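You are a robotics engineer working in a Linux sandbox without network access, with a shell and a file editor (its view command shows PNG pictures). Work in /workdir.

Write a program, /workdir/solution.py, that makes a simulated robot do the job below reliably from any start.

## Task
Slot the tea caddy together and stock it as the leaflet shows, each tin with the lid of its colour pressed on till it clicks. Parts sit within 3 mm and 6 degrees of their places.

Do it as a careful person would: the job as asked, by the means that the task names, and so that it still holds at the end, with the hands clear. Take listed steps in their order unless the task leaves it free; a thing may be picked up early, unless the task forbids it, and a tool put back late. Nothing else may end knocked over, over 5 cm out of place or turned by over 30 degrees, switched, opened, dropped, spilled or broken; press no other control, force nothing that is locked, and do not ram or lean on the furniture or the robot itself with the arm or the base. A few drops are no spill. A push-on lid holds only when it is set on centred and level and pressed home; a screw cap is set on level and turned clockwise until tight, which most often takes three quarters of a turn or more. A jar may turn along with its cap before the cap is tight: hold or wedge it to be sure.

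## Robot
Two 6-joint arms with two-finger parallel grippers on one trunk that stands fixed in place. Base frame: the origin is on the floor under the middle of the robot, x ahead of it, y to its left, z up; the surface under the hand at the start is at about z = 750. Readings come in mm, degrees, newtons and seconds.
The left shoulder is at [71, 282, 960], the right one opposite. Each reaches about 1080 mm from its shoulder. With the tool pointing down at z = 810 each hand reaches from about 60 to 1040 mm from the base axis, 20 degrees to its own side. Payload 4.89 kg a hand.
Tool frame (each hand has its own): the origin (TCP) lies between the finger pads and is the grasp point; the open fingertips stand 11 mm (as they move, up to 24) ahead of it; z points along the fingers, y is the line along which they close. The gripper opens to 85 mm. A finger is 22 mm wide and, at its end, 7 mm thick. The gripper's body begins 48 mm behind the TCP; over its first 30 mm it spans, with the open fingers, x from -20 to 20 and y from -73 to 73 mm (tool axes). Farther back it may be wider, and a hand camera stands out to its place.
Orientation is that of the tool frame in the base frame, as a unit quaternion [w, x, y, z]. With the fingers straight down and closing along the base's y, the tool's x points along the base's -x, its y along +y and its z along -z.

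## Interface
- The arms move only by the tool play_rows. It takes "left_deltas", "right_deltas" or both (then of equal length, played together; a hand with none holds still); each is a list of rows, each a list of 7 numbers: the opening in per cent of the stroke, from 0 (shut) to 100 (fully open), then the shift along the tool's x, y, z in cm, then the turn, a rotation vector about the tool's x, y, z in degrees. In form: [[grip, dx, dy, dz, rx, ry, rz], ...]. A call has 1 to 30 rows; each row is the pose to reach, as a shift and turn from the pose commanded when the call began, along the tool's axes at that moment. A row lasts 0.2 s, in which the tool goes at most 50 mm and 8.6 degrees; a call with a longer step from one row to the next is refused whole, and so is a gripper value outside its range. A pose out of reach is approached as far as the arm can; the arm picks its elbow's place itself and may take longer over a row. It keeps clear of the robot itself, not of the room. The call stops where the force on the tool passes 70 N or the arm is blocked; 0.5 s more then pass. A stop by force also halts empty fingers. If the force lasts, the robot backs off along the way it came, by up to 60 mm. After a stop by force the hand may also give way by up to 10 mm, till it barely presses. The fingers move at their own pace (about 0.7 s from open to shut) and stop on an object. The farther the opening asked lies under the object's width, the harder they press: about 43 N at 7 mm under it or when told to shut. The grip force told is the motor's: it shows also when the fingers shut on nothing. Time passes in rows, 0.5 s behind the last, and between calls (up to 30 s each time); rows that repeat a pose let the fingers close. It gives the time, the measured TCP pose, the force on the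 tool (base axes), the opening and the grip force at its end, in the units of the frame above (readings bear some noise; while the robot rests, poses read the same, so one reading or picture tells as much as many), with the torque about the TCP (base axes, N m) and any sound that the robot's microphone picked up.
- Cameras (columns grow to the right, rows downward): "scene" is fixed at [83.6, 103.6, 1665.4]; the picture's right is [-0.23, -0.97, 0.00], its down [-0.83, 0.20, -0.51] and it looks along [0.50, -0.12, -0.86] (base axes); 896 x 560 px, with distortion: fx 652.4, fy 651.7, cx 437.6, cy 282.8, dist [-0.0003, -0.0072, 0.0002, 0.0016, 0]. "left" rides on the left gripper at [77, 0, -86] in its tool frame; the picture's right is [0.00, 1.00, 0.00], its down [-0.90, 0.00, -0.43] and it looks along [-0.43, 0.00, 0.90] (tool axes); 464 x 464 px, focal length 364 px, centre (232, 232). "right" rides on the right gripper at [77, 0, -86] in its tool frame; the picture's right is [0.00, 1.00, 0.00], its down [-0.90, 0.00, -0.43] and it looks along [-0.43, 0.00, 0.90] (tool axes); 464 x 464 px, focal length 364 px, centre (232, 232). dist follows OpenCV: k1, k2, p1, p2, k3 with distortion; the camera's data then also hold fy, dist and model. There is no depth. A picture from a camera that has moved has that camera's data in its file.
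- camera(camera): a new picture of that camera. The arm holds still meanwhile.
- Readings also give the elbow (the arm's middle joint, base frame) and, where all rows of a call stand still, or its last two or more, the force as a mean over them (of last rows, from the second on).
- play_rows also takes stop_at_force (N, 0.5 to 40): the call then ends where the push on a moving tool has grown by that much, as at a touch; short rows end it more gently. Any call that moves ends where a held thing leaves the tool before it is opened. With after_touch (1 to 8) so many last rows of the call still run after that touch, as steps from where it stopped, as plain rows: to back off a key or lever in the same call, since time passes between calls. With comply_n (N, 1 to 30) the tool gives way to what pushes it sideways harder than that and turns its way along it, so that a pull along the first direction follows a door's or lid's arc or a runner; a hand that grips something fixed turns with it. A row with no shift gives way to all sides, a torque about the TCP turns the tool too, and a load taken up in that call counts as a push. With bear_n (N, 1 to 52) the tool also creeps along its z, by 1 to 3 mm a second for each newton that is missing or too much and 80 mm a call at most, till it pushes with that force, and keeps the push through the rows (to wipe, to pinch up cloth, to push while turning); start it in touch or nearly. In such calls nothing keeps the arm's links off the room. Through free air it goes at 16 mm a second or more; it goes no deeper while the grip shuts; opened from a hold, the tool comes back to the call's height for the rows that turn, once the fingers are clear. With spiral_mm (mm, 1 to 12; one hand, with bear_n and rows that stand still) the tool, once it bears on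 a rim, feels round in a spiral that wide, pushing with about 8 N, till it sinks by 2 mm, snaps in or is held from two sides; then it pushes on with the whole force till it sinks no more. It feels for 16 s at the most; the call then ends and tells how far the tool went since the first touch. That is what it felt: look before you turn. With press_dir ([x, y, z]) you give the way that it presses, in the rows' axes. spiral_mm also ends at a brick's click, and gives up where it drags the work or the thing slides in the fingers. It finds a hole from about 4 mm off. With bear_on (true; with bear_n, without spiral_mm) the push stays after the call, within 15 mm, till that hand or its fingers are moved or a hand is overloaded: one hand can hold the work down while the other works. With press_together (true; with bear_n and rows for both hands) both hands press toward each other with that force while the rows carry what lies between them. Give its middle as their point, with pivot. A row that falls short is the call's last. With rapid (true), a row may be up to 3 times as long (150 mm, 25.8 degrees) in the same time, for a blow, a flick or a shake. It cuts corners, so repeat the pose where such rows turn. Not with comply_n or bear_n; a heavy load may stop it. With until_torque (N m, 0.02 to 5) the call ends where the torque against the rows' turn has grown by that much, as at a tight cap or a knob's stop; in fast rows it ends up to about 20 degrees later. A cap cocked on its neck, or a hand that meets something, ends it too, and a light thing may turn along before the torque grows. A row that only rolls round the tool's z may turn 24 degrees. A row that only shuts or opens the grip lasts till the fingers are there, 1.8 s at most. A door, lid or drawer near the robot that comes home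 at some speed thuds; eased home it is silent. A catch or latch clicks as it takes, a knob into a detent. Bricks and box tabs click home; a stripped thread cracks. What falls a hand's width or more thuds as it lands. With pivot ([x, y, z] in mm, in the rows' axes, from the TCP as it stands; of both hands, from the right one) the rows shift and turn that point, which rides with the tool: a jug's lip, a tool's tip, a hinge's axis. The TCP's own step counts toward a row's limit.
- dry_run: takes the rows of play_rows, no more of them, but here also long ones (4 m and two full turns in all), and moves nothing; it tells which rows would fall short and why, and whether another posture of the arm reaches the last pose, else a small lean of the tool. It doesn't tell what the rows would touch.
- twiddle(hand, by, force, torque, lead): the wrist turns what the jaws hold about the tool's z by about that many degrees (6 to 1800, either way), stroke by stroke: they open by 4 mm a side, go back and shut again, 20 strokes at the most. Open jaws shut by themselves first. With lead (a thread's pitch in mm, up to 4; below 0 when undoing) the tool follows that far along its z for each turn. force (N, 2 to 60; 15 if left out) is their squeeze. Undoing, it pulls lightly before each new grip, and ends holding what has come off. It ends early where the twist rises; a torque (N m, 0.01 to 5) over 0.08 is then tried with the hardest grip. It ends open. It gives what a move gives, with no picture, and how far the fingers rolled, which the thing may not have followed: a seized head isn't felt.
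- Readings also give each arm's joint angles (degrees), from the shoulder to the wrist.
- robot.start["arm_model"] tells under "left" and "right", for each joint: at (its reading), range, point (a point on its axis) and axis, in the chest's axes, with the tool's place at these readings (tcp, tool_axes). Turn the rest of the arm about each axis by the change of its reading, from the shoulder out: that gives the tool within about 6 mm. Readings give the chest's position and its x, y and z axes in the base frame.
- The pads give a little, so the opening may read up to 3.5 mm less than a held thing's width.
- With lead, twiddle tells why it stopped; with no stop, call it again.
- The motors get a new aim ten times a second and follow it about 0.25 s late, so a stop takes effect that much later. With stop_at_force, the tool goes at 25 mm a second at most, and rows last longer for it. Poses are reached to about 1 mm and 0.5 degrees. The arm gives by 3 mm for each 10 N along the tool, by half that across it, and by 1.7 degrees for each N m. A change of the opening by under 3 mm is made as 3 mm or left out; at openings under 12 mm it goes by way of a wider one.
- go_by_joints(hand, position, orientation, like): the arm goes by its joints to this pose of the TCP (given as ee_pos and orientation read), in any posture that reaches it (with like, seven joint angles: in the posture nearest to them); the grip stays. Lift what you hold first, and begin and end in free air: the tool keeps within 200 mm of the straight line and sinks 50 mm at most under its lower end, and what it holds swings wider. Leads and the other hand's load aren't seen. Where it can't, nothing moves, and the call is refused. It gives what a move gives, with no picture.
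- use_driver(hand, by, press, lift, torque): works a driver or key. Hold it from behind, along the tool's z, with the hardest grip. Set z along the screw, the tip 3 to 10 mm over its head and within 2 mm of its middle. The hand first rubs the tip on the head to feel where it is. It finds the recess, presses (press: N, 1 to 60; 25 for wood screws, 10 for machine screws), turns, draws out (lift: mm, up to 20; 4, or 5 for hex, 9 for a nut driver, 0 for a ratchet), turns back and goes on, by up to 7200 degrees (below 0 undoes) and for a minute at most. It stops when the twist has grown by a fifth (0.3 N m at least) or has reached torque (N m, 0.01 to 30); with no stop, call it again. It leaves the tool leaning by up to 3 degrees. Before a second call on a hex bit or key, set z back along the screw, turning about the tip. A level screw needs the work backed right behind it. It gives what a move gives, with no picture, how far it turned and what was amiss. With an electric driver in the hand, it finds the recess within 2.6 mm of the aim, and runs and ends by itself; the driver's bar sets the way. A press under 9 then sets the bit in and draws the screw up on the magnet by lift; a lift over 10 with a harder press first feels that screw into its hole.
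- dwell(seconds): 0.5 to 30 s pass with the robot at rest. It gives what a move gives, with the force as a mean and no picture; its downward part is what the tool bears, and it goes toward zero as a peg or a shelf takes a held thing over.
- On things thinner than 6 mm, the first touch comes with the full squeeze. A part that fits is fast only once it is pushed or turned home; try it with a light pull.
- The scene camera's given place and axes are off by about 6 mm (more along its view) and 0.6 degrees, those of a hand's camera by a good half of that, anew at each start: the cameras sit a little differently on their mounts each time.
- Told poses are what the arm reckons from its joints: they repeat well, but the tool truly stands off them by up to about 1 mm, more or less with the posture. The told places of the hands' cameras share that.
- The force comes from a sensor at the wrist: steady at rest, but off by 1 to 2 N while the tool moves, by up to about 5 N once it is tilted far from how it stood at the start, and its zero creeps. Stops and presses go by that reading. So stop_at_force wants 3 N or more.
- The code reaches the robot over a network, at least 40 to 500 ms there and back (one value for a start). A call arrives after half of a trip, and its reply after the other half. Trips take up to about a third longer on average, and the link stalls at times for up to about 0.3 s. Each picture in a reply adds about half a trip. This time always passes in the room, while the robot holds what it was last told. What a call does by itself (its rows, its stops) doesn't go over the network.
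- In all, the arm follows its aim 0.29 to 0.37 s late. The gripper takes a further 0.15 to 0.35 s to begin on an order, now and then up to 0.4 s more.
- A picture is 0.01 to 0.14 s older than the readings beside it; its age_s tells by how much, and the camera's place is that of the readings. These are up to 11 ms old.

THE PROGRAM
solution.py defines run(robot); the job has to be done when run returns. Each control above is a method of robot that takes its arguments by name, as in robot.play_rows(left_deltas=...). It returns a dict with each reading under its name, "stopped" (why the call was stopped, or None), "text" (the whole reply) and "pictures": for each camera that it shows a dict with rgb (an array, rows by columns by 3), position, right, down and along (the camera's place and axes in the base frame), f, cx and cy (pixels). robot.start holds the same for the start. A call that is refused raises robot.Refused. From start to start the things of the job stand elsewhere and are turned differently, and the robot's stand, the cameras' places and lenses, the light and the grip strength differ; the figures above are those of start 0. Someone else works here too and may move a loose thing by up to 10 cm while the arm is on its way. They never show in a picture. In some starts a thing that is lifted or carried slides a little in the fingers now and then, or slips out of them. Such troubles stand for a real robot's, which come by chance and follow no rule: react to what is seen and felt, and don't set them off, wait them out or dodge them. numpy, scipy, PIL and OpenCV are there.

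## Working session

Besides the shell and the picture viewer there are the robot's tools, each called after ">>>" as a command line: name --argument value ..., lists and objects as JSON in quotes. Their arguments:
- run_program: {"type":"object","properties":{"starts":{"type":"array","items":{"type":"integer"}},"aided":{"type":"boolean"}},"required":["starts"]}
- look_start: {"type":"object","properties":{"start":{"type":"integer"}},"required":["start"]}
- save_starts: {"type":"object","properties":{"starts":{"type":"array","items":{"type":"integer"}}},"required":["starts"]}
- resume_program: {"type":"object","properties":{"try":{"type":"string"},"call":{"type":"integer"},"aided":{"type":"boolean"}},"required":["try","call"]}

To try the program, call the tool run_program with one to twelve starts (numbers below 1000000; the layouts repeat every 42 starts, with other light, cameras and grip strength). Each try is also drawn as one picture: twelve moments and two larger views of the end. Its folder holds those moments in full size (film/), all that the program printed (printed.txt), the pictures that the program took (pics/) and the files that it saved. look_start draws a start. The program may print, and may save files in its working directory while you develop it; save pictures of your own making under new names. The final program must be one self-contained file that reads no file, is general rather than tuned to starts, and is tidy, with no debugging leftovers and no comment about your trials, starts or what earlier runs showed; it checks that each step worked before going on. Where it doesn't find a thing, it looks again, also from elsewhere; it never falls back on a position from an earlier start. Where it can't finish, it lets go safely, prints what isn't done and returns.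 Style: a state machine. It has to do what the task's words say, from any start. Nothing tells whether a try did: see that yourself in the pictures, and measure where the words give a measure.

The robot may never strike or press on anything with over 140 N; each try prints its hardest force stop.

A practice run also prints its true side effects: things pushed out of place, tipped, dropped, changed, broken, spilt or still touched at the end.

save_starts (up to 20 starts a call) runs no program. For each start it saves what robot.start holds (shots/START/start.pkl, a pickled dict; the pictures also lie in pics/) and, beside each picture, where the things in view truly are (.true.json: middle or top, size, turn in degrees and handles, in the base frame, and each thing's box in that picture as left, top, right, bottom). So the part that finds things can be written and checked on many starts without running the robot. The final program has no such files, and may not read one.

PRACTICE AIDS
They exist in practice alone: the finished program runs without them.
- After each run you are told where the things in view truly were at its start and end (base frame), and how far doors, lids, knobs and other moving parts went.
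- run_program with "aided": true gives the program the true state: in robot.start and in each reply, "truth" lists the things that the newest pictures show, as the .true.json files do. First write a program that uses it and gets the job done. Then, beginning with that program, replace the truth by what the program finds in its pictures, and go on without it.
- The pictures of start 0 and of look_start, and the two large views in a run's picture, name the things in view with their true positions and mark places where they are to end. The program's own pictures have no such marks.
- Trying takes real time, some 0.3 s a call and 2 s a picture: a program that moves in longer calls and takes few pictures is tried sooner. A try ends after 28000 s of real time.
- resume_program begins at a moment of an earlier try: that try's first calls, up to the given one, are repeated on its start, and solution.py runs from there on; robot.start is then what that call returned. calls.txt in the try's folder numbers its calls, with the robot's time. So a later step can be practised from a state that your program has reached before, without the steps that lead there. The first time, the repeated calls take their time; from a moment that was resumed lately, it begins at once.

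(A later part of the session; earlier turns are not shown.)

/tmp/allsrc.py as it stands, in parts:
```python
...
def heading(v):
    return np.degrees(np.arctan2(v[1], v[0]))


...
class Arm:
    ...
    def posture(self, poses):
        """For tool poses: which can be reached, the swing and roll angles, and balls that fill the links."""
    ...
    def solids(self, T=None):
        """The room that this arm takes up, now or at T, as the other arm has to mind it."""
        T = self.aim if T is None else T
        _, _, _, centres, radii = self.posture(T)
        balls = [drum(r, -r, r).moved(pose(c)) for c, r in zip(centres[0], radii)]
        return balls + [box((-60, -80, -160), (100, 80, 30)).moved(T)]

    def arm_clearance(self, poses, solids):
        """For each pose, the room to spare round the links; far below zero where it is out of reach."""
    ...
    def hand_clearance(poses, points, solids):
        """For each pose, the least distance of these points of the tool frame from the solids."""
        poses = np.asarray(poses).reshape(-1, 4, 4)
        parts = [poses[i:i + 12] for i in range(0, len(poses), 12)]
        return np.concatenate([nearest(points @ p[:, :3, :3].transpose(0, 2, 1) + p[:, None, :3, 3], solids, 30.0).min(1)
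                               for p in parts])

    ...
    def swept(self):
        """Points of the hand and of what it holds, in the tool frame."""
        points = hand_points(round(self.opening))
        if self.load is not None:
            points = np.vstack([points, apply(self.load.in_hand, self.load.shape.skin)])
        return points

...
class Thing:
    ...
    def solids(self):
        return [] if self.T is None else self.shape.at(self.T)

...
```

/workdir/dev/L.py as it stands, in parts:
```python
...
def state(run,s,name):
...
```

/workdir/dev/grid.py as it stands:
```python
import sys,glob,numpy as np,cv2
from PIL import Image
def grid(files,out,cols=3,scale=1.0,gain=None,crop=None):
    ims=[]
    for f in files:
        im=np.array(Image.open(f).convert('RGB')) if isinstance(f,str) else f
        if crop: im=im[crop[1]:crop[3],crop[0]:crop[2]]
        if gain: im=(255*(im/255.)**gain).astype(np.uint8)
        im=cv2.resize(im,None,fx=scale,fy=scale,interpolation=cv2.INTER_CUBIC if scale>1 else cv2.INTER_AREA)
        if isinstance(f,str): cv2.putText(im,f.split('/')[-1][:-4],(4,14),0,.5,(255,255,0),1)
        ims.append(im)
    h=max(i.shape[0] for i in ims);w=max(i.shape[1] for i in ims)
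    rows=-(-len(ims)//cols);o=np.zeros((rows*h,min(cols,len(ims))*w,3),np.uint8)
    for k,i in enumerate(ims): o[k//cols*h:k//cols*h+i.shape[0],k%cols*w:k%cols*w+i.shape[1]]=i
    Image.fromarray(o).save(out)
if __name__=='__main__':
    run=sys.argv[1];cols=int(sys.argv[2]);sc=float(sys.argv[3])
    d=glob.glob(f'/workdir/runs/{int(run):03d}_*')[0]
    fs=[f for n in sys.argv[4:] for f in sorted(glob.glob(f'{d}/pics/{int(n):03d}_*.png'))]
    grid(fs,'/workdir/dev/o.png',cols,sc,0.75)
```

```bash
cd /workdir && cat dev/hook.py dev/L.py build.sh
```

```text
# ======== development only
import pickle, time, traceback, os, io
SHAPES = {k: v for k, v in globals().items() if isinstance(v, Shape)}
CLASSES = {c.__name__: c for c in (Job, Step, Cell, Thing, Arm, View, Solid, Grasp, Plan, Trouble, NoWay)}
View.__getstate__ = lambda self: {k: v for k, v in self.__dict__.items() if k != 'clear'}
class Saver(pickle.Pickler):
    def persistent_id(self, o):
        if isinstance(o, Shape): return next(k for k, v in SHAPES.items() if v is o)
        if isinstance(o, type) and CLASSES.get(o.__name__) is o: return o.__name__
        if o is ROBOT: return 'robot'
class Loader(pickle.Unpickler):
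    def persistent_load(self, k): return ROBOT if k == 'robot' else SHAPES.get(k) or CLASSES[k]
LOG = []
def log(*a): LOG.append(' '.join(str(x) for x in a))
def r1(v): return np.round(np.asarray(v, float), 1).tolist()
class Counter:
    def __init__(self, robot): self.robot, self.start, self.Refused, self.n, self.pics = robot, robot.start, robot.Refused, 0, 0
    def __getattr__(self, name):
        def call(**kw):
            self.n += 1; self.pics += name == 'camera'
            r = getattr(self.robot, name)(**kw)
            if r.get('stopped') and "row's line" not in r['stopped'] or 'spiral_mm' in kw: log('   STOP', self.n, r['stopped'], [l[:150] for l in r['text'].split('\n') if 'spiral' in l or 'felt' in l])
            if name != 'camera': open('trace.txt', 'a').write(f"#{self.n} {name} {[(k, v) for k, v in kw.items() if 'deltas' not in k]}\n" + '\n'.join(l for l in r.get('text', '').split('\n') if not re.match(r'(left|right)_(joint|elbow|orient|moment)|chest', l)) + '\n')
            for h in re.findall(r"heard: (.*)", r.get('text', '')): log('   heard', self.n, h)
            return r
        return call
def spy(cls, name, show):
    f = getattr(cls, name)
    def g(*a, **k):
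        pre = show(*a, **k); r = f(*a, **k); m = pre(r)
        if m: log('  ', name, *m)
        return r
    setattr(cls, name, g)
def _fit(c, t, vs):
    return lambda r: (t.name, len(vs), round(r[1], 2), r1(apart(r[0], t.T)))
spy(Cell, 'fit_level', lambda c, t, T, vs, play=None: lambda r: (len(vs), round(r[1], 2), r1(apart(r[0], T))))
spy(Cell, 'balance', lambda c, a, vs: lambda r: (a.hand, round(a.grey, 3)))
def _follow(c, t, vs):
    T = t.T
    return lambda r: (not r or apart(T, t.T)[0] > .8) and (t.name, r, r1(apart(T, t.T)))
def _held(c, t, v):
    def f(r):
        if r is None: return ('NONE',)
        p = pose(12 * Z); D = inv(p) @ r @ inv(t.in_hand) @ p
        return r1([D[0, 3], D[2, 3], turn_of(D)[1]]),
    return f
spy(Cell, 'fit', _fit); spy(Cell, 'follow', _follow); spy(Cell, 'fit_held', _held)
spy(Cell, 'find', lambda c, t, vs: lambda r: (t.name, len(vs), round(r[1], 2), r[0] is not None and (r1(apply(inv(c.table.T), r[0][:3, 3])), round(angle_between(r[0][:3, 2], Z)))))
spy(Cell, 'amiss', lambda c, ps, vs: lambda r: [p.name for p in r])
spy(Cell, 'relocate', lambda c, a, t: (lambda T: lambda r: (t.name, r1(apart(T, t.T))))(t.T))
spy(Cell, 'calibrate', lambda c, a: lambda r: (a.hand, r1(a.mount), r1(a.shift)))
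spy(Arm, 'feel', lambda a, *g, force, step: lambda r: (r or force > 8) and (force, r, r1(a.tool[2, 3] - (JOB.destination @ inv(a.load.in_hand) if a.load else g[-1])[2, 3]), r1(a.force)))
_sc = slot_contrast
def slot_contrast(*a):
    r = _sc(*a); log('   slot', a[1], r and round(r, 3)); return r
RESUME = None
STOP_AT = None
SAVE_AT = ('sight', 'choose', 'carry', 'check', 'recover', 'find_stock', 'review', 'finish')
def run(robot):
    global ROBOT, JOB
    ROBOT = Counter(robot); odd = []
    if RESUME:
        job, name, ROBOT.n = Loader(open(RESUME, 'rb')).load(); state = getattr(job, name)
    else:
        job = Job(ROBOT); state = job.find_caddy
    JOB = job
    try:
        while state:
            name = state.__name__
            job.cell.readings.pop('pictures', None)
            if name in SAVE_AT or name == STOP_AT:
                if not isinstance(job.trouble, (str, type(None))): job.trouble = str(job.trouble)
                Saver(open(f'state_{ROBOT.n:03d}_{name}.pkl', 'wb')).dump((job, name, ROBOT.n))
            if name == STOP_AT: break
            if name in ('sight', 'survey', 'recover', 'press', 'replan', 'put_back', 'review', 'finish', 'find_caddy'):
                log(name, job.thing and job.thing.name, f'call {ROBOT.n} pic {ROBOT.pics} t {job.cell.readings["clock"]:.0f}', job.trouble if name in ('recover', 'survey') else '')
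                if name not in ('sight', 'review', 'finish') and ROBOT.n > 16: odd.append(f'{name}@{ROBOT.n}')
            state = job.advance(state)
            if name == 'choose' and job.plan: log('   plan', job.plan.arm.hand, 'final' if job.final else 'STOPOVER', round(job.plan.cost, 1), 'lean', round(angle_between((job.thing.T @ job.plan.grasp.tool)[:3, 2], -Z)), 'open', job.plan.opening)
            if name == 'check' and job.final and job.thing.T is not None: log('   error', r1(job.step.error(job.thing.T)), job.step.done)
            open('log.txt', 'w').write('\n'.join(LOG) + '\n')
    except Exception:
        print(traceback.format_exc()[-900:])
    print(ROBOT.n, 'calls', *odd[:14])
import glob,pickle,json,sys,types,time
src=''.join(open(f).read() for f in sorted(glob.glob('/workdir/src/[a-z]_*.py')))
open('/tmp/allsrc.py','w').write(src)
exec(compile(src,'/tmp/allsrc.py','exec'))
from grid import grid
from PIL import Image
np.set_printoptions(suppress=True,precision=2,linewidth=170)
U=np.array([.7071,-.7071,0]);V=np.array([.7071,.7071,0])
def rundir(n): return glob.glob(f'/workdir/runs/{int(n):03d}_*')[0]
def fake(hand='left'): return types.SimpleNamespace(mount=np.zeros(6),calibrated=False,tool=None,opening=85,hand=hand,load=None)
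def gam(im,g=.65): return (255*(im/255.)**g).astype(np.uint8)
def overlay(view,items,zoom=1,size=None,centre=None,hiders=(),col=(0,255,255)):
    im=cv2.resize(gam(view.rgb),None,fx=zoom,fy=zoom,interpolation=cv2.INTER_CUBIC)
    for shape,T in items:
        p,w=shape.edges(T,view,hiders)
        for u in view.project(apply(T,p)):
            x,y=((u+.5)*zoom-.5).round().astype(int)
            im[max(y,0):y+1+(zoom>1.9),max(x,0):x+1+(zoom>1.9)]=col
    if size:
        c=(view.project(items[0][1][:3,3] if centre is None else centre)*zoom).astype(int)
        im=cv2.getRectSubPix(im,(size,size),(float(c[0]),float(c[1])))
    return im
def ruled(view,o,ex,ey,w,h,s,step=5):
    a,b=np.meshgrid((np.arange(w)-w/2)*s,(np.arange(h)-h/2)*s)
    uv=view.project(np.asarray(o,float)+a[...,None]*ex+b[...,None]*ey).astype(np.float32)
    im=gam(cv2.remap(view.rgb,uv,None,cv2.INTER_CUBIC))
    for k in range(-600,601,step):
        x=int(round(w/2+k/s));y=int(round(h/2+k/s))
        cv2.line(im,(x,h-8),(x,h),(255,255,0),1);cv2.putText(im,str(k),(x-8,h-12),0,.3,(255,255,0))
        cv2.line(im,(0,y),(8,y),(255,255,0),1);cv2.putText(im,str(k),(10,y+3),0,.3,(255,255,0))
        for j in range(-600,601,step): cv2.circle(im,(x,int(round(h/2+j/s))),0,(0,255,255),1)
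    return im
def shot(s):
    d=pickle.load(open(f'/workdir/shots/{s}/start.pkl','rb'))
    t=json.load(open(f'/workdir/shots/{s}/pics/000_scene.true.json'))['things']
    vs={'scene':View(d['pictures']['scene'])}
    for h in HANDS:
        a=fake(h);w,x,y,z=d[h+'_orientation'];a.tool=pose(d[h+'_ee_pos'],Rotation.from_quat([x,y,z,w]).as_matrix());vs[h]=View(d['pictures'][h],a)
    return d,t,vs
class Mock:
    Refused=RuntimeError
    def __init__(self,s):
        self.start=pickle.load(open(f'/workdir/shots/{s}/start.pkl','rb'));self.r={k:v for k,v in self.start.items() if k!='pictures'};self.calls=0
        self.T={h:pose(self.r[h+'_ee_pos'],Rotation.from_quat(np.roll(self.r[h+'_orientation'],-1)).as_matrix()) for h in HANDS}
    def play_rows(self,left_deltas=None,right_deltas=None,**o):
        h='left' if left_deltas else 'right';rows=left_deltas or right_deltas;r=np.array(rows[-1]);self.calls+=1
        self.T[h]=nudged(self.T[h],np.r_[r[1:4]*10,r[4:]]);self.r['clock']+=.2*len(rows)+.8
        self.r[h+'_ee_pos']=self.T[h][:3,3];self.r[h+'_orientation']=np.roll(Rotation.from_matrix(self.T[h][:3,:3]).as_quat(),1);self.r[h+'_opening']=r[0]*.85
        return dict(self.r,stopped=None,text='')
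    def camera(self,camera):
        p=dict(self.start['pictures'][camera])
        if camera!='scene':
            C=self.T[camera]@CAMERA_MOUNT;p.update(position=C[:3,3],right=C[:3,0],down=C[:3,1],along=C[:3,2])
        return dict(pictures={camera:p})
def load(run,s):
    d=pickle.load(open(f'/workdir/runs/{int(run):03d}_start{s}/log.pkl','rb'));a=fake();a.mount=d['mount'];a.calibrated=True;vs=[]
    for rgb,told,focal,centre,op in d['views']:
        a.opening=op;v=View(dict(rgb=rgb,position=told[:3,3],right=told[:3,0],down=told[:3,1],along=told[:3,2],f=focal[0],cx=centre[0]+.5,cy=centre[1]+.5),a);vs.append(v)
    d['truth']=json.load(open(f'/workdir/shots/{s%42}/pics/000_scene.true.json'))['things']
    return d,a,vs
def state(run,s,name):
    import io
    f=name if '/' in name else glob.glob(f'/workdir/runs/{int(run):03d}_start{s}/state_{name}*')[0]
    SH={k:v for k,v in globals().items() if isinstance(v,Shape)}
    class Ld(pickle.Unpickler):
        def persistent_load(self,k): return None if k=='robot' else SH.get(k) or globals()[k]
    j=Ld(open(f,'rb')).load()[0]
    for p in j.cell.parts: p.__dict__.setdefault('strayed',False);p.__dict__.setdefault('seen',True)
    for a in j.cell.arms: a.__dict__.setdefault('barred',[]);a.__dict__.setdefault('grey',None)
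    for v in j.views: v.__dict__.setdefault('held',[])
    return j
def pic(run,s,n,cell):
    f=sorted(glob.glob(f'/workdir/runs/{int(run):03d}_start{s}/pics/*.png'));f=[x for x in f if not x.split('/')[-1].startswith('000')][n]
    j=json.load(open(f[:-4]+'.json'));j['rgb']=np.array(Image.open(f));a=cell.left if 'left' in f else cell.right
    j['position']=np.array(j['position'])+a.shift
    return View(j,a)
def picn(run,s,n,cell):
    f=glob.glob(f'/workdir/runs/{int(run):03d}_start{s}/pics/{n:03d}_*.png')[0]
    j=json.load(open(f[:-4]+'.json'));j['rgb']=np.array(Image.open(f));a=cell.left if 'left' in f else cell.right
    j['position']=np.array(j['position'])+a.shift
    return View(j,a)
def calls(run,s,lo=0,hi=9999):
    return [(int(x.split('/')[-1][:3]),x.split('/')[-1][4]) for x in sorted(glob.glob(f'/workdir/runs/{int(run):03d}_start{s}/pics/*.png')) if lo<=int(x.split('/')[-1][:3])<=hi]
def sheet(ims,cols=3,f='/workdir/dev/o.png'):
    ims=list(ims)
    while len(ims)%cols: ims.append(ims[0]*0)
    Image.fromarray(np.vstack([np.hstack(ims[i:i+cols]) for i in range(0,len(ims),cols)])).save(f)
def snaps(view,shape,T,hid,zoom=3,size=700,centre=None,reach=2.5):
    im=cv2.resize(gam(view.rgb),None,fx=zoom,fy=zoom,interpolation=cv2.INTER_CUBIC)
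    p,w=shape.edges(T,view,hid);uv,n=project_edges(view,T,p,w);o,wt=view.snap(uv,n,reach)
    for u,k,d,q in zip(uv,n,o,wt):
        a=tuple(((u+.5)*zoom-.5).round().astype(int));b=tuple(((u+k*d+.5)*zoom-.5).round().astype(int))
        col=(255,0,255) if q<=.15 else (0,255,0) if abs(d)<.9 else (255,0,0)
        cv2.line(im,a,b,col,1);cv2.circle(im,a,1,col,-1)
    c=view.project(T[:3,3] if centre is None else centre)*zoom
    return cv2.getRectSubPix(im,(size,size),(float(c[0]),float(c[1])))
#!/bin/sh
# usage: build.sh [hookfile]
cd /workdir; cat src/[a-z]_*.py $1 > solution.py; python -m py_compile solution.py && rm -rf __pycache__
camera() reply has only pictures (no readings). ee_pos readings have a constant per-start offset (~1.3mm left) vs told camera -> work in the camera-told frame (tool = told @ inv(MOUNT)).
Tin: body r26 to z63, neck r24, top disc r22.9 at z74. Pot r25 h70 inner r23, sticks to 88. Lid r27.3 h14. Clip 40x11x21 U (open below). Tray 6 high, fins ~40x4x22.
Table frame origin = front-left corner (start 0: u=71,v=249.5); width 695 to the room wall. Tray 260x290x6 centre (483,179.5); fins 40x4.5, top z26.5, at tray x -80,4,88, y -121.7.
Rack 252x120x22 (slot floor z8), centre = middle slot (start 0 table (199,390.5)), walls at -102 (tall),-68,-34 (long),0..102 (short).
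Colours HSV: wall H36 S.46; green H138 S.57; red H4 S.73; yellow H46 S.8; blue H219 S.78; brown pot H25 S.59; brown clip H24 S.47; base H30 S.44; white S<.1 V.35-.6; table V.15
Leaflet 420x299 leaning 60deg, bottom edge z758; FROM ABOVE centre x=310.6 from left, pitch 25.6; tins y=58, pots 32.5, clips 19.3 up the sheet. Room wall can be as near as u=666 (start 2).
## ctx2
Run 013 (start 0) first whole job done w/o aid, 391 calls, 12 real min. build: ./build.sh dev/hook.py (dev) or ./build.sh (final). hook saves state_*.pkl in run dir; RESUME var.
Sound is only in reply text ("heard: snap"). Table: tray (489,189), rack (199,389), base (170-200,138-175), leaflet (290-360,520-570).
```

```bash
cd /workdir && cut -c1-170 runs/017_start19/log.txt | head -330
```

```text
find_caddy None call 0 pic 0 t 0 
   calibrate left [1.5, -0.2, -5.0, 0.1, 0.2, 0.0] [0.0, 0.0, 0.0]
survey None call 18 pic 9 t 27 None
   balance left -0.016
   find green lid 16 0.91 ([649.1, 89.0, -0.0], 0)
   find red lid 16 0.95 ([567.7, 137.3, 6.0], 0)
   find yellow lid 16 0.89 ([401.9, 124.4, 6.0], 0)
   find green tin 16 0.86 ([489.2, 214.5, 6.0], 0)
   find red tin 16 0.91 ([574.4, 214.4, 6.0], 0)
   find yellow tin 16 0.81 ([409.2, 249.6, 6.0], 0)
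   find white pot 16 0.8 ([619.6, 326.6, 7.3], 14)
   find brown pot 16 0.91 ([651.2, 239.3, 0.0], 0)
   find blue pot 16 0.88 ([446.5, 426.6, 0.0], 0)
   find white name clip 16 0.87 ([558.0, 33.9, 4.7], 84)
   find brown name clip 16 0.82 ([613.5, 464.9, 0.2], 11)
   find blue name clip 16 0.78 ([349.6, 36.6, -0.0], 0)
   balance right -0.052
   calibrate right [0.8, 1.9, 6.4, -0.5, -0.1, -0.2] [0.6, -1.4, -0.7]
sight short wall call 50 pic 24 t 90 
   fit short wall 1 0.88 [0.4, 0.1]
   plan left final 4.6 lean 0 open 16.0
   fit_level 1 0.94 [0.1, 0.0]
   fit short wall 2 0.91 [0.4, 0.4]
   fit_held [-0.4, 0.4, -0.0]
   feel 7 True 8.4 [0.0, -0.6, -0.5]
   STOP 64 stopped in row 2 (left hand): it sank and bears again, or is held from two sides; the commanded pose is now the measured one []
   feel 6 True -1.2 [0.2, -0.4, 0.2]
   feel 18 True -1.2 [-0.5, 0.0, 1.1]
   follow base True [2.5, 0.0]
   fit_level 1 0.93 [0.2, 0.1]
   fit short wall 1 0.92 [2.6, 0.4]
   error [0.0, 0.0, 0.0] True
sight short wall call 70 pic 28 t 140 
   fit short wall 1 0.92 [0.4, 0.2]
   plan left final 4.6 lean 0 open 16.0
   fit_level 1 0.95 [0.4, 0.1]
   fit short wall 2 0.92 [0.2, 0.3]
   fit_held [0.2, 0.7, 0.4]
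   feel 6 True -0.7 [-0.4, -0.4, 1.0]
   feel 18 True -0.7 [-0.7, 0.2, 1.9]
   fit_level 1 0.92 [0.2, 0.0]
   fit short wall 1 0.93 [1.0, 0.6]
   error [0.0, 0.0, 0.0] True
sight short wall call 87 pic 32 t 172 
   fit short wall 1 0.87 [0.2, 0.2]
   plan left final 4.6 lean 0 open 16.0
   fit_level 1 0.91 [0.5, 0.1]
   fit short wall 2 0.9 [0.7, 0.5]
   fit_held [0.8, -0.2, 0.8]
   feel 6 True 4.2 [0.4, -0.1, -0.2]
   feel 18 True 4.2 [0.2, -0.1, 0.8]
   fit_level 1 0.52 [0.2, 0.0]
   fit short wall 1 0.72 [4.6, 2.4]
   fit_level 2 0.45 [0.5, 0.0]
   fit short wall 2 0.88 [5.8, 3.3]
   error [1.2, 4.8, 3.3] False
press short wall call 106 pic 37 t 206 
   feel 33 True 26.5 [-0.3, 0.2, 3.4]
   fit_level 1 0.48 [0.8, 0.0]
   fit short wall 1 0.91 [0.9, 0.3]
   fit_level 2 0.47 [0.9, 0.0]
   fit short wall 2 0.89 [0.9, 0.3]
   error [1.9, 4.9, 3.6] False
press short wall call 114 pic 39 t 224 
   feel 36 True 26.3 [-0.3, 0.1, 3.5]
   fit_level 1 0.44 [1.1, 0.0]
   fit short wall 1 0.86 [0.5, 0.2]
   fit_level 2 0.48 [1.2, 0.0]
   fit short wall 2 0.86 [0.5, 0.3]
   error [2.3, 5.0, 3.8] False
press short wall call 122 pic 41 t 241 
   feel 39 True 26.1 [0.0, 0.3, 3.5]
   fit_level 1 0.48 [1.2, 0.0]
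   fit short wall 1 0.87 [0.4, 0.2]
   fit_level 2 0.47 [1.3, 0.0]
   fit short wall 2 0.88 [0.2, 0.2]
   error [2.5, 5.1, 3.7] False
sight short wall call 132 pic 43 t 261 
   fit short wall 1 0.88 [0.2, 0.1]
   plan left final 4.6 lean 4 open 16.0
   fit_level 1 0.91 [0.6, 0.2]
   fit short wall 2 0.9 [0.8, 0.6]
   fit_held [0.3, 0.1, 0.4]
   feel 6 True -0.8 [0.3, -0.5, 0.4]
   feel 18 False -0.9 [-2.7, 1.4, 15.6]
   fit_level 1 0.91 [0.1, 0.0]
   fit short wall 1 0.92 [0.8, 0.5]
   error [0.0, 0.0, 0.0] True
sight short wall call 149 pic 47 t 291 
   fit short wall 1 0.78 [0.3, 0.2]
   plan left final 4.6 lean 0 open 16.0
   fit_level 1 0.89 [0.5, 0.0]
   fit short wall 2 0.83 [0.2, 0.3]
   fit_held [0.4, 0.6, 0.4]
   feel 6 True -0.5 [0.3, 0.0, 0.9]
   feel 18 False -0.6 [-3.1, 2.4, 15.1]
   fit_level 1 0.91 [0.6, 0.0]
   fit short wall 1 0.92 [1.1, 0.5]
   error [0.0, 0.0, 0.0] True
sight long wall call 166 pic 51 t 322 
   fit long wall 1 0.96 [0.1, 0.2]
   plan left final 7.6 lean 0 open 16.0
   fit_level 1 0.97 [0.5, 0.1]
   fit long wall 2 0.98 [0.9, 0.6]
   fit_held [0.0, -0.1, 0.2]
   feel 6 True -0.8 [-0.6, -0.1, 0.2]
   feel 22 True -0.9 [-0.4, -0.5, 1.4]
   fit_level 1 0.93 [0.2, 0.0]
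   fit long wall 1 0.95 [0.8, 0.5]
   error [0.0, 0.0, 0.0] True
sight long wall call 183 pic 55 t 360 
   fit long wall 1 0.91 [0.2, 0.1]
sight tall wall call 185 pic 56 t 364 
   fit tall wall 1 0.86 [0.3, 0.2]
   plan left STOPOVER 4.6 lean 0 open 16.0
   fit_level 1 0.89 [0.5, 0.1]
   fit tall wall 2 0.95 [0.8, 0.4]
   fit_held [-0.0, -0.5, 0.8]
   feel 6 True -0.4 [-0.2, -0.1, 0.6]
   follow rack True [0.8, 0.0]
   fit tall wall 1 0.96 [1.2, 0.2]
sight long wall call 201 pic 60 t 394 
   fit long wall 1 0.98 [0.1, 0.3]
   plan left final 5.3 lean 0 open 16.0
   fit_level 1 0.94 [0.6, 0.1]
   fit long wall 2 0.98 [0.3, 0.5]
   fit_held [-0.0, -0.1, 0.4]
   feel 6 True 0.3 [-0.6, -0.8, 1.2]
   feel 22 True 0.1 [-0.7, -0.2, 0.8]
   fit_level 1 0.91 [0.3, 0.1]
   fit long wall 1 0.95 [0.8, 0.6]
   error [0.0, 0.0, 0.0] True
sight tall wall call 218 pic 64 t 431 
   fit tall wall 1 0.95 [0.4, 0.1]
   plan left final 5.2 lean 0 open 16.0
   fit_level 1 0.99 [0.7, 0.0]
   fit tall wall 2 0.96 [0.5, 0.2]
   fit_held [-0.0, 0.2, -0.3]
   feel 6 True -0.1 [-0.3, -0.4, 1.0]
   feel 22 False -0.1 [-4.0, 2.0, 18.6]
   fit_level 1 0.94 [0.5, 0.1]
   fit tall wall 1 0.94 [0.6, 0.3]
   error [0.0, 0.0, 0.0] True
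sight white name clip call 235 pic 68 t 466 
   fit white name clip 1 0.74 [1.0, 6.6]
   fit white name clip 2 0.76 [0.3, 0.2]
   slot 0 0.191
   slot 21.0 None
   plan right STOPOVER 12.6 lean 35 open 51.0
   fit_level 1 0.98 [0.6, 0.0]
   fit white name clip 3 0.74 [0.2, 0.1]
   fit_level 1 0.98 [0.3, 0.1]
   fit_held [1.0, 0.1, 0.2]
   feel 6 True -0.3 [3.2, 0.6, 0.5]
sight white name clip call 258 pic 72 t 523 
   fit white name clip 1 1.0 [0.6, 0.2]
   slot 0 None
   slot 21.0 0.006
   plan left final 5.8 lean 0 open 22.0
   fit_level 1 0.93 [0.4, 0.1]
   fit white name clip 2 0.94 [0.1, 0.1]
   fit_held [0.4, 0.1, 1.5]
   follow base True [0.9, 0.1]
   feel 6 True 1.6 [-0.3, -0.6, 1.1]
   feel 25 True 0.7 [0.2, -0.6, 1.7]
   fit_level 1 0.99 [1.4, 0.0]
   fit white name clip 1 0.99 [2.6, 1.4]
   error [1.4, 0.0, 0.2] True
sight brown name clip call 281 pic 76 t 573 
   fit brown name clip 1 0.72 [8.1, 4.5]
   slot 0 None
   slot 21.0 0.017
recover brown name clip call 284 pic 77 t 583 the brown name clip cannot be got at
sight brown name clip call 285 pic 77 t 610 
   fit brown name clip 1 0.85 [3.9, 1.3]
   slot 0 None
   slot 21.0 0.008
recover brown name clip call 287 pic 78 t 611 the brown name clip cannot be got at
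sight brown name clip call 288 pic 78 t 638 
   fit brown name clip 1 0.7 [2.2, 9.7]
   slot 0 None
   slot 21.0 0.031
sight green tin call 290 pic 79 t 640 
   fit green tin 1 0.94 [0.1, 0.0]
   plan left STOPOVER 6.6 lean 15 open 63.0
   fit_level 1 0.91 [0.1, 0.0]
   fit green tin 2 0.93 [0.0, 0.0]
   fit_held [-0.1, 0.7, -0.1]
   feel 6 True -0.3 [-0.6, -0.9, 0.2]
   fit green tin 1 0.94 [2.6, 0.5]
sight brown name clip call 306 pic 83 t 677 
   fit brown name clip 1 0.7 [1.7, 1.3]
   slot 0 None
   slot 21.0 0.025
   plan right STOPOVER 22.4 lean 41 open 51.0
   fit_level 1 0.57 [2.2, 2.6]
   fit brown name clip 2 0.84 [12.4, 9.8]
   fit_level 1 0.93 [0.5, 0.5]
   fit_held [-0.6, 0.4, 1.3]
   feel 6 True 0.1 [0.6, 0.1, -0.5]
sight brown name clip call 325 pic 86 t 722 
   fit brown name clip 1 1.0 [1.1, 0.3]
   slot 0 None
   slot 21.0 0.016
   plan left final 5.9 lean 0 open 22.0
   fit_level 1 0.79 [0.6, 0.3]
   fit brown name clip 2 0.87 [0.3, 0.3]
   fit_held [0.3, 0.6, 1.5]
   follow base True [1.0, 0.5]
   feel 6 True 0.9 [-0.2, -0.4, 0.8]
   feel 25 False -0.1 [-2.9, 2.5, 22.3]
   follow base False [0.0, 0.0]
   relocate base [0.5, 1.2]
   fit_level 1 0.52 [1.5, 0.0]
   fit brown name clip 1 0.44 [0.8, 4.4]
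   follow base False [0.0, 0.0]
   error [1.8, 0.7, 2.8] False
recover brown name clip call 363 pic 97 t 803 the base is not to be found
sight brown name clip call 364 pic 97 t 808 
   follow base False [0.0, 0.0]
recover brown name clip call 374 pic 101 t 831 the base is not to be found
sight brown name clip call 375 pic 101 t 835 
   follow base False [0.0, 0.0]
recover brown name clip call 385 pic 105 t 860 the base is not to be found
sight brown name clip call 386 pic 105 t 864 
   follow base False [0.0, 0.0]
recover brown name clip call 396 pic 109 t 890 the base is not to be found
sight brown name clip call 397 pic 109 t 895 
   follow base False [0.0, 0.0]
recover brown name clip call 407 pic 113 t 920 the base is not to be found
sight brown name clip call 408 pic 113 t 925 
   follow base False [0.0, 0.0]
recover brown name clip call 418 pic 117 t 950 the base is not to be found
sight brown name clip call 419 pic 117 t 954 
   follow base False [0.0, 0.0]
recover brown name clip call 429 pic 121 t 979 the base is not to be found
sight brown name clip call 430 pic 121 t 983 
   follow base False [0.0, 0.0]
recover brown name clip call 440 pic 125 t 1008 the base is not to be found
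sight brown name clip call 441 pic 125 t 1012 
   follow base False [0.0, 0.0]
recover brown name clip call 451 pic 129 t 1037 the base is not to be found
sight brown name clip call 452 pic 129 t 1042 
   follow base False [0.0, 0.0]
recover brown name clip call 462 pic 133 t 1067 the base is not to be found
sight brown name clip call 463 pic 133 t 1072 
   follow base False [0.0, 0.0]
recover brown name clip call 473 pic 137 t 1096 the base is not to be found
sight brown name clip call 474 pic 137 t 1101 
   follow base False [0.0, 0.0]
recover brown name clip call 484 pic 141 t 1125 the base is not to be found
sight brown name clip call 485 pic 141 t 1129 
   follow base False [0.0, 0.0]
recover brown name clip call 495 pic 145 t 1154 the base is not to be found
sight brown name clip call 496 pic 145 t 1158 
   follow base False [0.0, 0.0]
recover brown name clip call 506 pic 149 t 1183 the base is not to be found
sight brown name clip call 507 pic 149 t 1188 
   follow base False [0.0, 0.0]
recover brown name clip call 517 pic 153 t 1212 the base is not to be found
sight brown name clip call 518 pic 153 t 1216 
   follow base False [0.0, 0.0]
recover brown name clip call 528 pic 157 t 1241 the base is not to be found
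sight brown name clip call 529 pic 157 t 1245 
   follow base False [0.0, 0.0]
recover brown name clip call 539 pic 161 t 1269 the base is not to be found
sight brown name clip call 540 pic 161 t 1274 
   follow base False [0.0, 0.0]
recover brown name clip call 550 pic 165 t 1298 the base is not to be found
sight brown name clip call 551 pic 165 t 1302 
   follow base False [0.0, 0.0]
recover brown name clip call 561 pic 169 t 1326 the base is not to be found
sight brown name clip call 562 pic 169 t 1330 
   follow base False [0.0, 0.0]
recover brown name clip call 572 pic 173 t 1355 the base is not to be found
sight brown name clip call 573 pic 173 t 1359 
   follow base False [0.0, 0.0]
recover brown name clip call 583 pic 177 t 1383 the base is not to be found
sight brown name clip call 584 pic 177 t 1388 
   follow base False [0.0, 0.0]
recover brown name clip call 594 pic 181 t 1412 the base is not to be found
sight brown name clip call 595 pic 181 t 1416 
   follow base False [0.0, 0.0]
recover brown name clip call 605 pic 185 t 1440 the base is not to be found
sight brown name clip call 606 pic 185 t 1444 
   follow base False [0.0, 0.0]
finish brown name clip call 616 pic 189 t 1468 
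```

```bash
cd /workdir && cut -c1-170 runs/017_start20/log.txt | head -60
```

```text
find_caddy None call 0 pic 0 t 0 
   calibrate left [1.1, 3.7, -8.1, 0.2, -0.1, -0.1] [0.0, 0.0, 0.0]
survey None call 18 pic 9 t 34 None
   balance left -0.057
   find green lid 16 0.95 ([660.7, 251.9, -0.0], 0)
   find red lid 16 0.95 ([615.5, 478.8, 0.0], 0)
   find yellow lid 16 0.8 ([480.9, 33.3, 4.6], 8)
   find green tin 16 0.87 ([489.4, 214.3, 6.0], 0)
   find red tin 16 0.89 ([615.5, 152.1, 6.0], 0)
   find yellow tin 16 0.89 ([411.3, 121.2, 6.0], 0)
   find white pot 16 0.96 ([457.9, 434.7, 0.0], 0)
   find brown pot 16 0.92 ([495.4, 349.2, 4.6], 9)
   find blue pot 16 0.9 ([412.4, 323.5, 6.0], 0)
   find white name clip 16 0.81 ([655.5, 29.6, 0.0], 0)
   find brown name clip 16 0.75 ([317.6, 29.3, 0.0], 0)
   find blue name clip 16 0.89 ([507.1, 134.4, 6.0], 0)
   balance right -0.04
recover None call 50 pic 19 t 112 the right arm fell short of its goal
sight short wall call 51 pic 19 t 113 
   fit short wall 1 0.89 [0.1, 0.1]
recover short wall call 54 pic 20 t 118 the short wall cannot be got at
sight short wall call 55 pic 20 t 121 
   fit short wall 1 0.89 [0.1, 0.1]
recover short wall call 57 pic 21 t 123 the short wall cannot be got at
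sight short wall call 58 pic 21 t 127 
   fit short wall 1 0.89 [0.2, 0.2]
recover short wall call 60 pic 22 t 129 the short wall cannot be got at
sight short wall call 61 pic 22 t 133 
   fit short wall 1 0.89 [0.0, 0.0]
recover short wall call 63 pic 23 t 135 the short wall cannot be got at
sight short wall call 64 pic 23 t 139 
   fit short wall 1 0.88 [0.1, 0.0]
recover short wall call 66 pic 24 t 140 the short wall cannot be got at
sight short wall call 67 pic 24 t 145 
   fit short wall 1 0.9 [0.3, 0.3]
recover short wall call 69 pic 25 t 147 the short wall cannot be got at
sight short wall call 70 pic 25 t 151 
   fit short wall 1 0.89 [0.1, 0.0]
recover short wall call 72 pic 26 t 152 the short wall cannot be got at
sight short wall call 73 pic 26 t 156 
   fit short wall 1 0.89 [0.1, 0.0]
recover short wall call 75 pic 27 t 158 the short wall cannot be got at
sight short wall call 76 pic 27 t 162 
   fit short wall 1 0.91 [0.3, 0.4]
recover short wall call 78 pic 28 t 164 the short wall cannot be got at
sight short wall call 79 pic 28 t 168 
   fit short wall 1 0.91 [0.1, 0.0]
recover short wall call 81 pic 29 t 170 the short wall cannot be got at
sight short wall call 82 pic 29 t 174 
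   fit short wall 1 0.91 [0.1, 0.1]
recover short wall call 84 pic 30 t 175 the short wall cannot be got at
sight short wall call 85 pic 30 t 179 
   fit short wall 1 0.9 [0.2, 0.4]
recover short wall call 87 pic 31 t 181 the short wall cannot be got at
finish short wall call 88 pic 31 t 186 
```

```bash
cd /workdir && grep -n "^#" runs/017_start20/trace.txt | sed -n 18,34p; awk '/^#(3[6-9]|4[0-9]|50) /,/^#51 /' runs/017_start20/trace.txt | grep -v "^left\|^$" | cut -c1-260 | head -80
```

```text
188:#35 play_rows []
199:#36 play_rows []
210:#37 play_rows []
223:#39 play_rows []
234:#40 play_rows []
247:#42 play_rows []
259:#43 play_rows []
272:#44 play_rows []
284:#45 play_rows []
297:#46 play_rows []
309:#47 play_rows []
322:#48 play_rows []
335:#49 play_rows []
346:#50 play_rows []
359:#51 play_rows []
372:#52 play_rows []
383:#53 play_rows []
#36 play_rows []
clock: 79.6
right_ee_pos: [473.7, 155.6, 947.6]
right_force: [0.0, -0.7, -2.0]
right_opening: 85.1
right_gripper_force: 0.0
right joints allow a turn about the tool's z of: [120.0, -220.0]
#37 play_rows []
clock: 82.3
right_ee_pos: [447.7, 390.7, 953.6]
right_force: [-0.3, -0.6, -1.6]
right_mean force: [-0.19, -0.35, -1.59]
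right_opening: 85.1
right_gripper_force: 0.2
right joints allow a turn about the tool's z of: [110.0, -230.0]
#39 play_rows []
clock: 90.0
right_ee_pos: [488.0, 71.5, 948.1]
right_force: [-0.4, -0.3, -0.4]
right_opening: 85.1
right_gripper_force: 0.0
right joints allow a turn about the tool's z of: [110.0, -230.0]
#40 play_rows []
clock: 93.0
right_ee_pos: [462.6, 340.3, 958.2]
right_force: [0.2, 0.6, -0.1]
right_mean force: [0.21, 0.63, 0.05]
right_opening: 85.1
right_gripper_force: 0.0
right joints allow a turn about the tool's z of: [100.0, -250.0]
#42 play_rows []
clock: 95.7
right_ee_pos: [289.8, 347.7, 958.6]
right_force: [0.5, 0.9, -0.9]
right_opening: 85.1
right_gripper_force: 0.1
right hand out of reach, approached as far as the arm can: row 6 (row 6: the arm would meet the other arm; short by 7.0 mm and 0.0 degrees)
right joints allow a turn about the tool's z of: [0.0, -40.0]
#43 play_rows []
clock: 97.1
right_ee_pos: [290.1, 347.7, 958.6]
right_force: [0.3, 1.1, -0.6]
right_mean force: [0.26, 0.95, -0.66]
right_opening: 85.1
right_gripper_force: 0.1
right joints allow a turn about the tool's z of: [0.0, -40.0]
#44 play_rows []
clock: 98.2
right_ee_pos: [289.2, 348.1, 958.7]
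right_force: [0.4, 0.9, -0.4]
right_opening: 85.1
right_gripper_force: 0.1
right hand out of reach, approached as far as the arm can: row 1 (row 1: the arm would meet the other arm; short by 4.0 mm and 0.0 degrees)
right joints allow a turn about the tool's z of: [0.0, -40.0]
#45 play_rows []
clock: 99.6
right_ee_pos: [289.2, 348.0, 958.7]
right_force: [0.1, 0.9, -0.3]
right_mean force: [0.27, 0.94, -0.43]
right_opening: 85.1
right_gripper_force: 0.0
right joints allow a turn about the tool's z of: [0.0, -40.0]
#46 play_rows []
clock: 101.4
right_ee_pos: [289.2, 348.0, 958.7]
right_force: [0.4, 0.9, -0.2]
right_opening: 85.1
right_gripper_force: 0.1
right hand out of reach, approached as far as the arm can: row 1 (row 1: the arm would meet the other arm; short by 36.0 mm and 0.0 degrees)
right joints allow a turn about the tool's z of: [0.0, -40.0]
#47 play_rows []
clock: 102.6
right_ee_pos: [289.2, 348.0, 958.7]
right_force: [0.2, 1.2, -0.5]
right_mean force: [0.33, 0.95, -0.42]
right_opening: 85.1
right_gripper_force: 0.2
right joints allow a turn about the tool's z of: [0.0, -40.0]
#48 play_rows []
clock: 104.0
```

```bash
cd /workdir && cat dev/t17.py; ls runs/017_start20 | head -20; cat runs/017_start20/calls.txt | sed -n 30,52p | cut -c1-200
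```

```text
from L import *
import L
def setup(s):
    B,F,Y_,R,Lf,Ts=pickle.load(open(f'/workdir/dev/worlds/w{s}.pkl','rb'));m=Mock(s);j=Job(m);c=j.cell
    c.base.T,c.table.T,c.tray.T,c.rack.T,c.leaflet.T=B,F,flat((*Y_[:2,3],F[2,3]),heading(Y_[:3,0])),R,Lf;c.unexplored=[];c.left.calibrated=c.right.calibrated=True
    c.parts=[Thing(WALL_NAMES[sh],sh,R@rack_slot(i),'wood') for i,sh in enumerate(RACK_WALLS)]
    L.read_leaflet=lambda *a:(TEA_COLOURS,POT_COLOURS)
    j.list_steps()
    for p,T in zip(c.parts[7:],Ts):
        up=T[:3,np.abs(T[2,:3]).argmax()];up=up*np.sign(up[2]);lv=pose(T[:3,3],turn(unit(np.cross(up,Z))*angle_between(up,Z))@T[:3,:3]);r=resting(p.shape,lv,c.platforms())[0]
        p.T=r if apart(r,lv)[1]<.1 and abs(r[2,3]-lv[2,3])<5 and up[2]>.98 else T
    return m,j,c
def test(s,flip=False):
  m,j,c=setup(s);c.calibrate=lambda arm:setattr(arm,'calibrated',True);out=[];t0=time.time()
  for p in c.parts[16:]:
      if flip and not upright(p.T): p.T=p.T@pose(CLIP_HEIGHT*Z,turn(X*180));out.append('FLIP')
  if flip and not out: return
  for st in j.steps:
    j.step=st;n=0
    while not st.done:
        n+=1;j.thing=st.thing
        try:
            if n>6: raise Trouble('loop')
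            c.inspect(c.left,j.thing)
            r=j.choose()
            while r.__name__=='sight':
                if st.tries>12: raise Trouble('tries')
                r=j.choose()
            th,p,a=j.thing,j.plan,j.arm;k=KINDS[th.shape]
            th.T=th.T@flat((0,0,0),p.grasp.twist);c.go(a,th.T@p.grasp.tool@pose(-APPROACH*Z),grip=p.opening);a.move(th.T@p.grasp.tool,grip=p.grasp.width)
            lean=angle_between(a.aim[:3,2],-Z)
            th.in_hand,th.width,a.load=inv(p.grasp.tool),p.grasp.width,th;a.move(shifted(a.aim,headroom(th,th.T)*Z))
            D=j.destination;c.go(a,shifted(D@p.grasp.tool,headroom(th,D)*Z));th.T=D;th.in_hand=a.load=None;a.set_grip(jaws(p.grasp.width,RELEASE_PLAY))
            c.inspect(a,th);st.done=j.final
            if (not j.final and th.shape is not TALL_WALL) or a is c.right or p.cost>12 or lean>31: out.append(f"{th.name.split()[0][:2]}{th.name.split()[-1][:2]}{'' if j.final else '*'}{'R' if a is c.right else ''}:{p.cost:.0f}"+(f"/{lean:.0f}" if lean>5 else ''))
        except Trouble as e:
            out.append(f'[{st.thing.name}: {e}]');c.left.load=c.right.load=None;st.thing.in_hand=None;st.thing.T=st.goal;st.done=True
  print(s,' '.join(out),round(time.time()-t0),flush=True)
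if __name__=='__main__':
    for s in sys.argv[1:]: test(int(s));test(int(s),True)
calls.txt
film
film.png
log.txt
pics
printed.txt
solution.py
state_034_find_stock.pkl
state_050_recover.pkl
state_051_sight.pkl
state_054_choose.pkl
state_054_recover.pkl
state_055_sight.pkl
state_057_choose.pkl
state_057_recover.pkl
state_058_sight.pkl
state_060_choose.pkl
state_060_recover.pkl
state_061_sight.pkl
state_063_choose.pkl
30 53.2 s camera
31 55.7 s play_rows
32 56.0 s camera
33 59.2 s play_rows
34 59.6 s camera
35 72.5 s play_rows
36 79.6 s play_rows
37 82.3 s play_rows
38 82.7 s camera
39 90.0 s play_rows
40 93.0 s play_rows
41 93.3 s camera
42 95.7 s play_rows
43 97.1 s play_rows
44 98.2 s play_rows
45 99.6 s play_rows
46 101.4 s play_rows
47 102.6 s play_rows
48 104.0 s play_rows
49 110.1 s play_rows
50 111.5 s play_rows
51 113.1 s play_rows
52 115.2 s play_rows
```

```bash
cd /workdir/dev && cat > t40.py <<'E'
from L import *
j=state(17,20,'050');c=j.cell
print(c.left.shoulder,c.right.shoulder, c.base.T[:3,3],heading(c.base.T[:3,0]))
print('left',c.left.aim,c.readings['left_joint angles'],c.readings['left_elbow'])
print('right',c.right.aim,c.readings['right_joint angles'],c.readings['right_elbow'])
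print(c.right.barred)
print(c.right.arm_clearance(c.right.aim,c.left.solids()), c.right.hand_clearance(c.right.aim,c.right.swept(),c.left.solids()))
print(c.left.posture(c.left.aim)[3][0], c.left.posture(c.left.aim)[4])
print(c.right.posture(c.right.aim)[3][0])
E
python t40.py; awk '/^#48 /,/^#52 /' ../runs/017_start20/trace.txt | cut -c1-200
```

```text
[ 59.9 420.  959.9] [  59.9 -420.   959.9] [346.27 359.55 748.62] -2.616209119304399
left [[  -0.77   -0.64    0.    289.71]
 [  -0.64    0.77    0.    612.84]
 [  -0.      0.     -1.   1120.  ]
 [   0.      0.      0.      1.  ]] [-66.9, -31.8, 0.0, 115.9, 84.1, 89.9, -26.9] [-22.0, 211.0, 1320.9]
right [[  -0.77    0.64   -0.01  294.85]
 [   0.64    0.77    0.   -612.55]
 [   0.     -0.     -1.   1120.81]
 [   0.      0.      0.      1.  ]] [-65.2, -30.7, 0.0, 115.2, 84.3, 90.3, -25.7] [-23.9, -220.0, 1326.0]
[array([[  59.9 , -420.  ,  959.9 ],
       [ -55.34, -344.08,  959.9 ],
       [ -28.85, -303.87, 1011.85],
       [  -2.36, -263.67, 1063.81],
       [  24.13, -223.46, 1115.76],
       [  50.62, -183.26, 1167.72],
       [  77.1 , -143.05, 1219.67],
       [ 103.59, -102.85, 1271.63],
       [ 218.83, -178.77, 1271.63],
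       [ 250.31, -130.98, 1258.  ],
       [ 279.7 ,  -86.38, 1245.28],
       [ 309.09,  -41.77, 1232.55],
       [ 338.47,    2.83, 1219.83],
       [ 367.86,   47.43, 1207.11],
       [ 397.25,   92.04, 1194.39],
       [ 449.61,  126.07, 1180.76],
       [ 386.98,  167.33, 1180.76],
       [ 303.09,  192.68, 1181.44],
       [ 316.83,  213.55, 1180.76],
       [ 380.98,  291.74, 1200.67],
       [ 371.83,  297.02, 1178.01],
       [ 349.87,  309.7 , 1123.63]]), array([[  59.9 , -420.  ,  959.9 ],
       [ 186.48, -365.04,  959.9 ],
       [ 171.76, -331.13, 1020.32],
       [ 157.04, -297.23, 1080.75],
       [ 142.32, -263.32, 1141.17],
       [ 127.6 , -229.41, 1201.59],
       [ 112.87, -195.51, 1262.02],
       [  98.15, -161.6 , 1322.44],
       [ -28.43, -216.56, 1322.44],
       [  -5.12, -270.25, 1328.37],
       [  16.64, -320.36, 1333.91],
       [  38.39, -370.46, 1339.45],
       [  60.15, -420.57, 1344.99],
       [  81.91, -470.68, 1350.53],
       [ 103.66, -520.79, 1356.07],
       [ 104.04, -584.43, 1362.  ],
       [ 172.84, -554.56, 1362.  ],
       [ 239.93, -498.18, 1362.  ],
       [ 249.89, -521.11, 1362.  ],
       [ 289.71, -612.84, 1387.  ],
       [ 289.71, -612.84, 1362.  ],
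       [ 289.71, -612.84, 1302.  ]])]
[-1000.] [30.]
[[  59.9   420.    959.9 ]
 [ 186.48  365.04  959.9 ]
 [ 171.76  331.13 1020.32]
 [ 157.04  297.23 1080.75]
 [ 142.32  263.32 1141.17]
 [ 127.6   229.41 1201.59]
 [ 112.87  195.51 1262.02]
 [  98.15  161.6  1322.44]
 [ -28.43  216.56 1322.44]
 [  -5.12  270.25 1328.37]
 [  16.64  320.36 1333.91]
 [  38.39  370.46 1339.45]
 [  60.15  420.57 1344.99]
 [  81.91  470.68 1350.53]
 [ 103.66  520.79 1356.07]
 [ 104.04  584.43 1362.  ]
 [ 172.84  554.56 1362.  ]
 [ 239.93  498.18 1362.  ]
 [ 249.89  521.11 1362.  ]
 [ 289.71  612.84 1387.  ]
 [ 289.71  612.84 1362.  ]
 [ 289.71  612.84 1302.  ]] [70. 68. 52. 52. 52. 52. 52. 68. 66. 44. 44. 44. 44. 44. 44. 52. 44. 50. 50. 50. 50. 44.]
[[  59.9  -420.    959.9 ]
 [ 185.2  -362.17  959.9 ]
 [ 170.08 -329.41 1020.86]
 [ 154.96 -296.66 1081.82]
 [ 139.84 -263.91 1142.78]
 [ 124.73 -231.15 1203.74]
 [ 109.61 -198.4  1264.7 ]
 [  94.49 -165.65 1325.66]
 [ -30.81 -223.48 1325.66]
 [  -6.27 -276.65 1331.27]
 [  16.64 -326.28 1336.51]
 [  39.55 -375.9  1341.75]
 [  62.45 -425.53 1346.99]
 [  85.36 -475.16 1352.23]
 [ 108.26 -524.78 1357.47]
 [ 110.11 -588.43 1363.08]
 [ 178.2  -557.   1363.08]
 [ 243.99 -499.1  1363.15]
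 [ 254.47 -521.8  1363.08]
 [ 296.54 -612.59 1387.8 ]
 [ 296.38 -612.59 1362.8 ]
 [ 296.   -612.58 1302.81]]
#48 play_rows []
clock: 104.0
left_ee_pos: [288.3, 612.0, 1119.8]
left_force: [0.1, -0.6, 0.2]
left_mean force: [-0.03, -0.39, 0.2]
left_opening: 85.1
left_gripper_force: 0.0
right_ee_pos: [289.2, 348.0, 958.7]
right_force: [0.2, 0.9, -0.3]
right_mean force: [0.31, 0.93, -0.44]
right_opening: 85.1
right_gripper_force: 0.1
right joints allow a turn about the tool's z of: [0.0, -40.0]
#49 play_rows []
clock: 110.1
left_ee_pos: [288.4, 612.0, 1119.8]
left_force: [-0.5, -0.3, 0.1]
left_opening: 85.1
left_gripper_force: 0.0
right_ee_pos: [294.8, -612.2, 1120.9]
right_force: [0.2, 0.4, -0.4]
right_opening: 85.1
right_gripper_force: 0.0
right joints allow a turn about the tool's z of: [200.0, -150.0]
#50 play_rows []
clock: 111.5
left_ee_pos: [288.3, 612.0, 1119.8]
left_force: [-0.4, -0.4, -0.2]
left_mean force: [-0.17, -0.29, 0.16]
left_opening: 85.1
left_gripper_force: 0.1
right_ee_pos: [294.8, -612.1, 1120.9]
right_force: [0.2, 0.2, -0.6]
right_mean force: [0.05, 0.32, -0.56]
right_opening: 85.1
right_gripper_force: 0.1
right joints allow a turn about the tool's z of: [200.0, -150.0]
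#51 play_rows []
clock: 113.1
left_ee_pos: [288.3, 612.0, 1119.8]
left_force: [-0.3, -0.1, 0.2]
left_mean force: [-0.24, -0.27, 0.14]
left_opening: 85.1
left_gripper_force: 0.0
right_ee_pos: [294.8, -612.1, 1120.9]
right_force: [0.1, 0.3, -0.4]
right_mean force: [0.05, 0.31, -0.53]
right_opening: 85.1
right_gripper_force: 0.1
left joints allow a turn about the tool's z of: [140.0, -200.0]
#52 play_rows []
```

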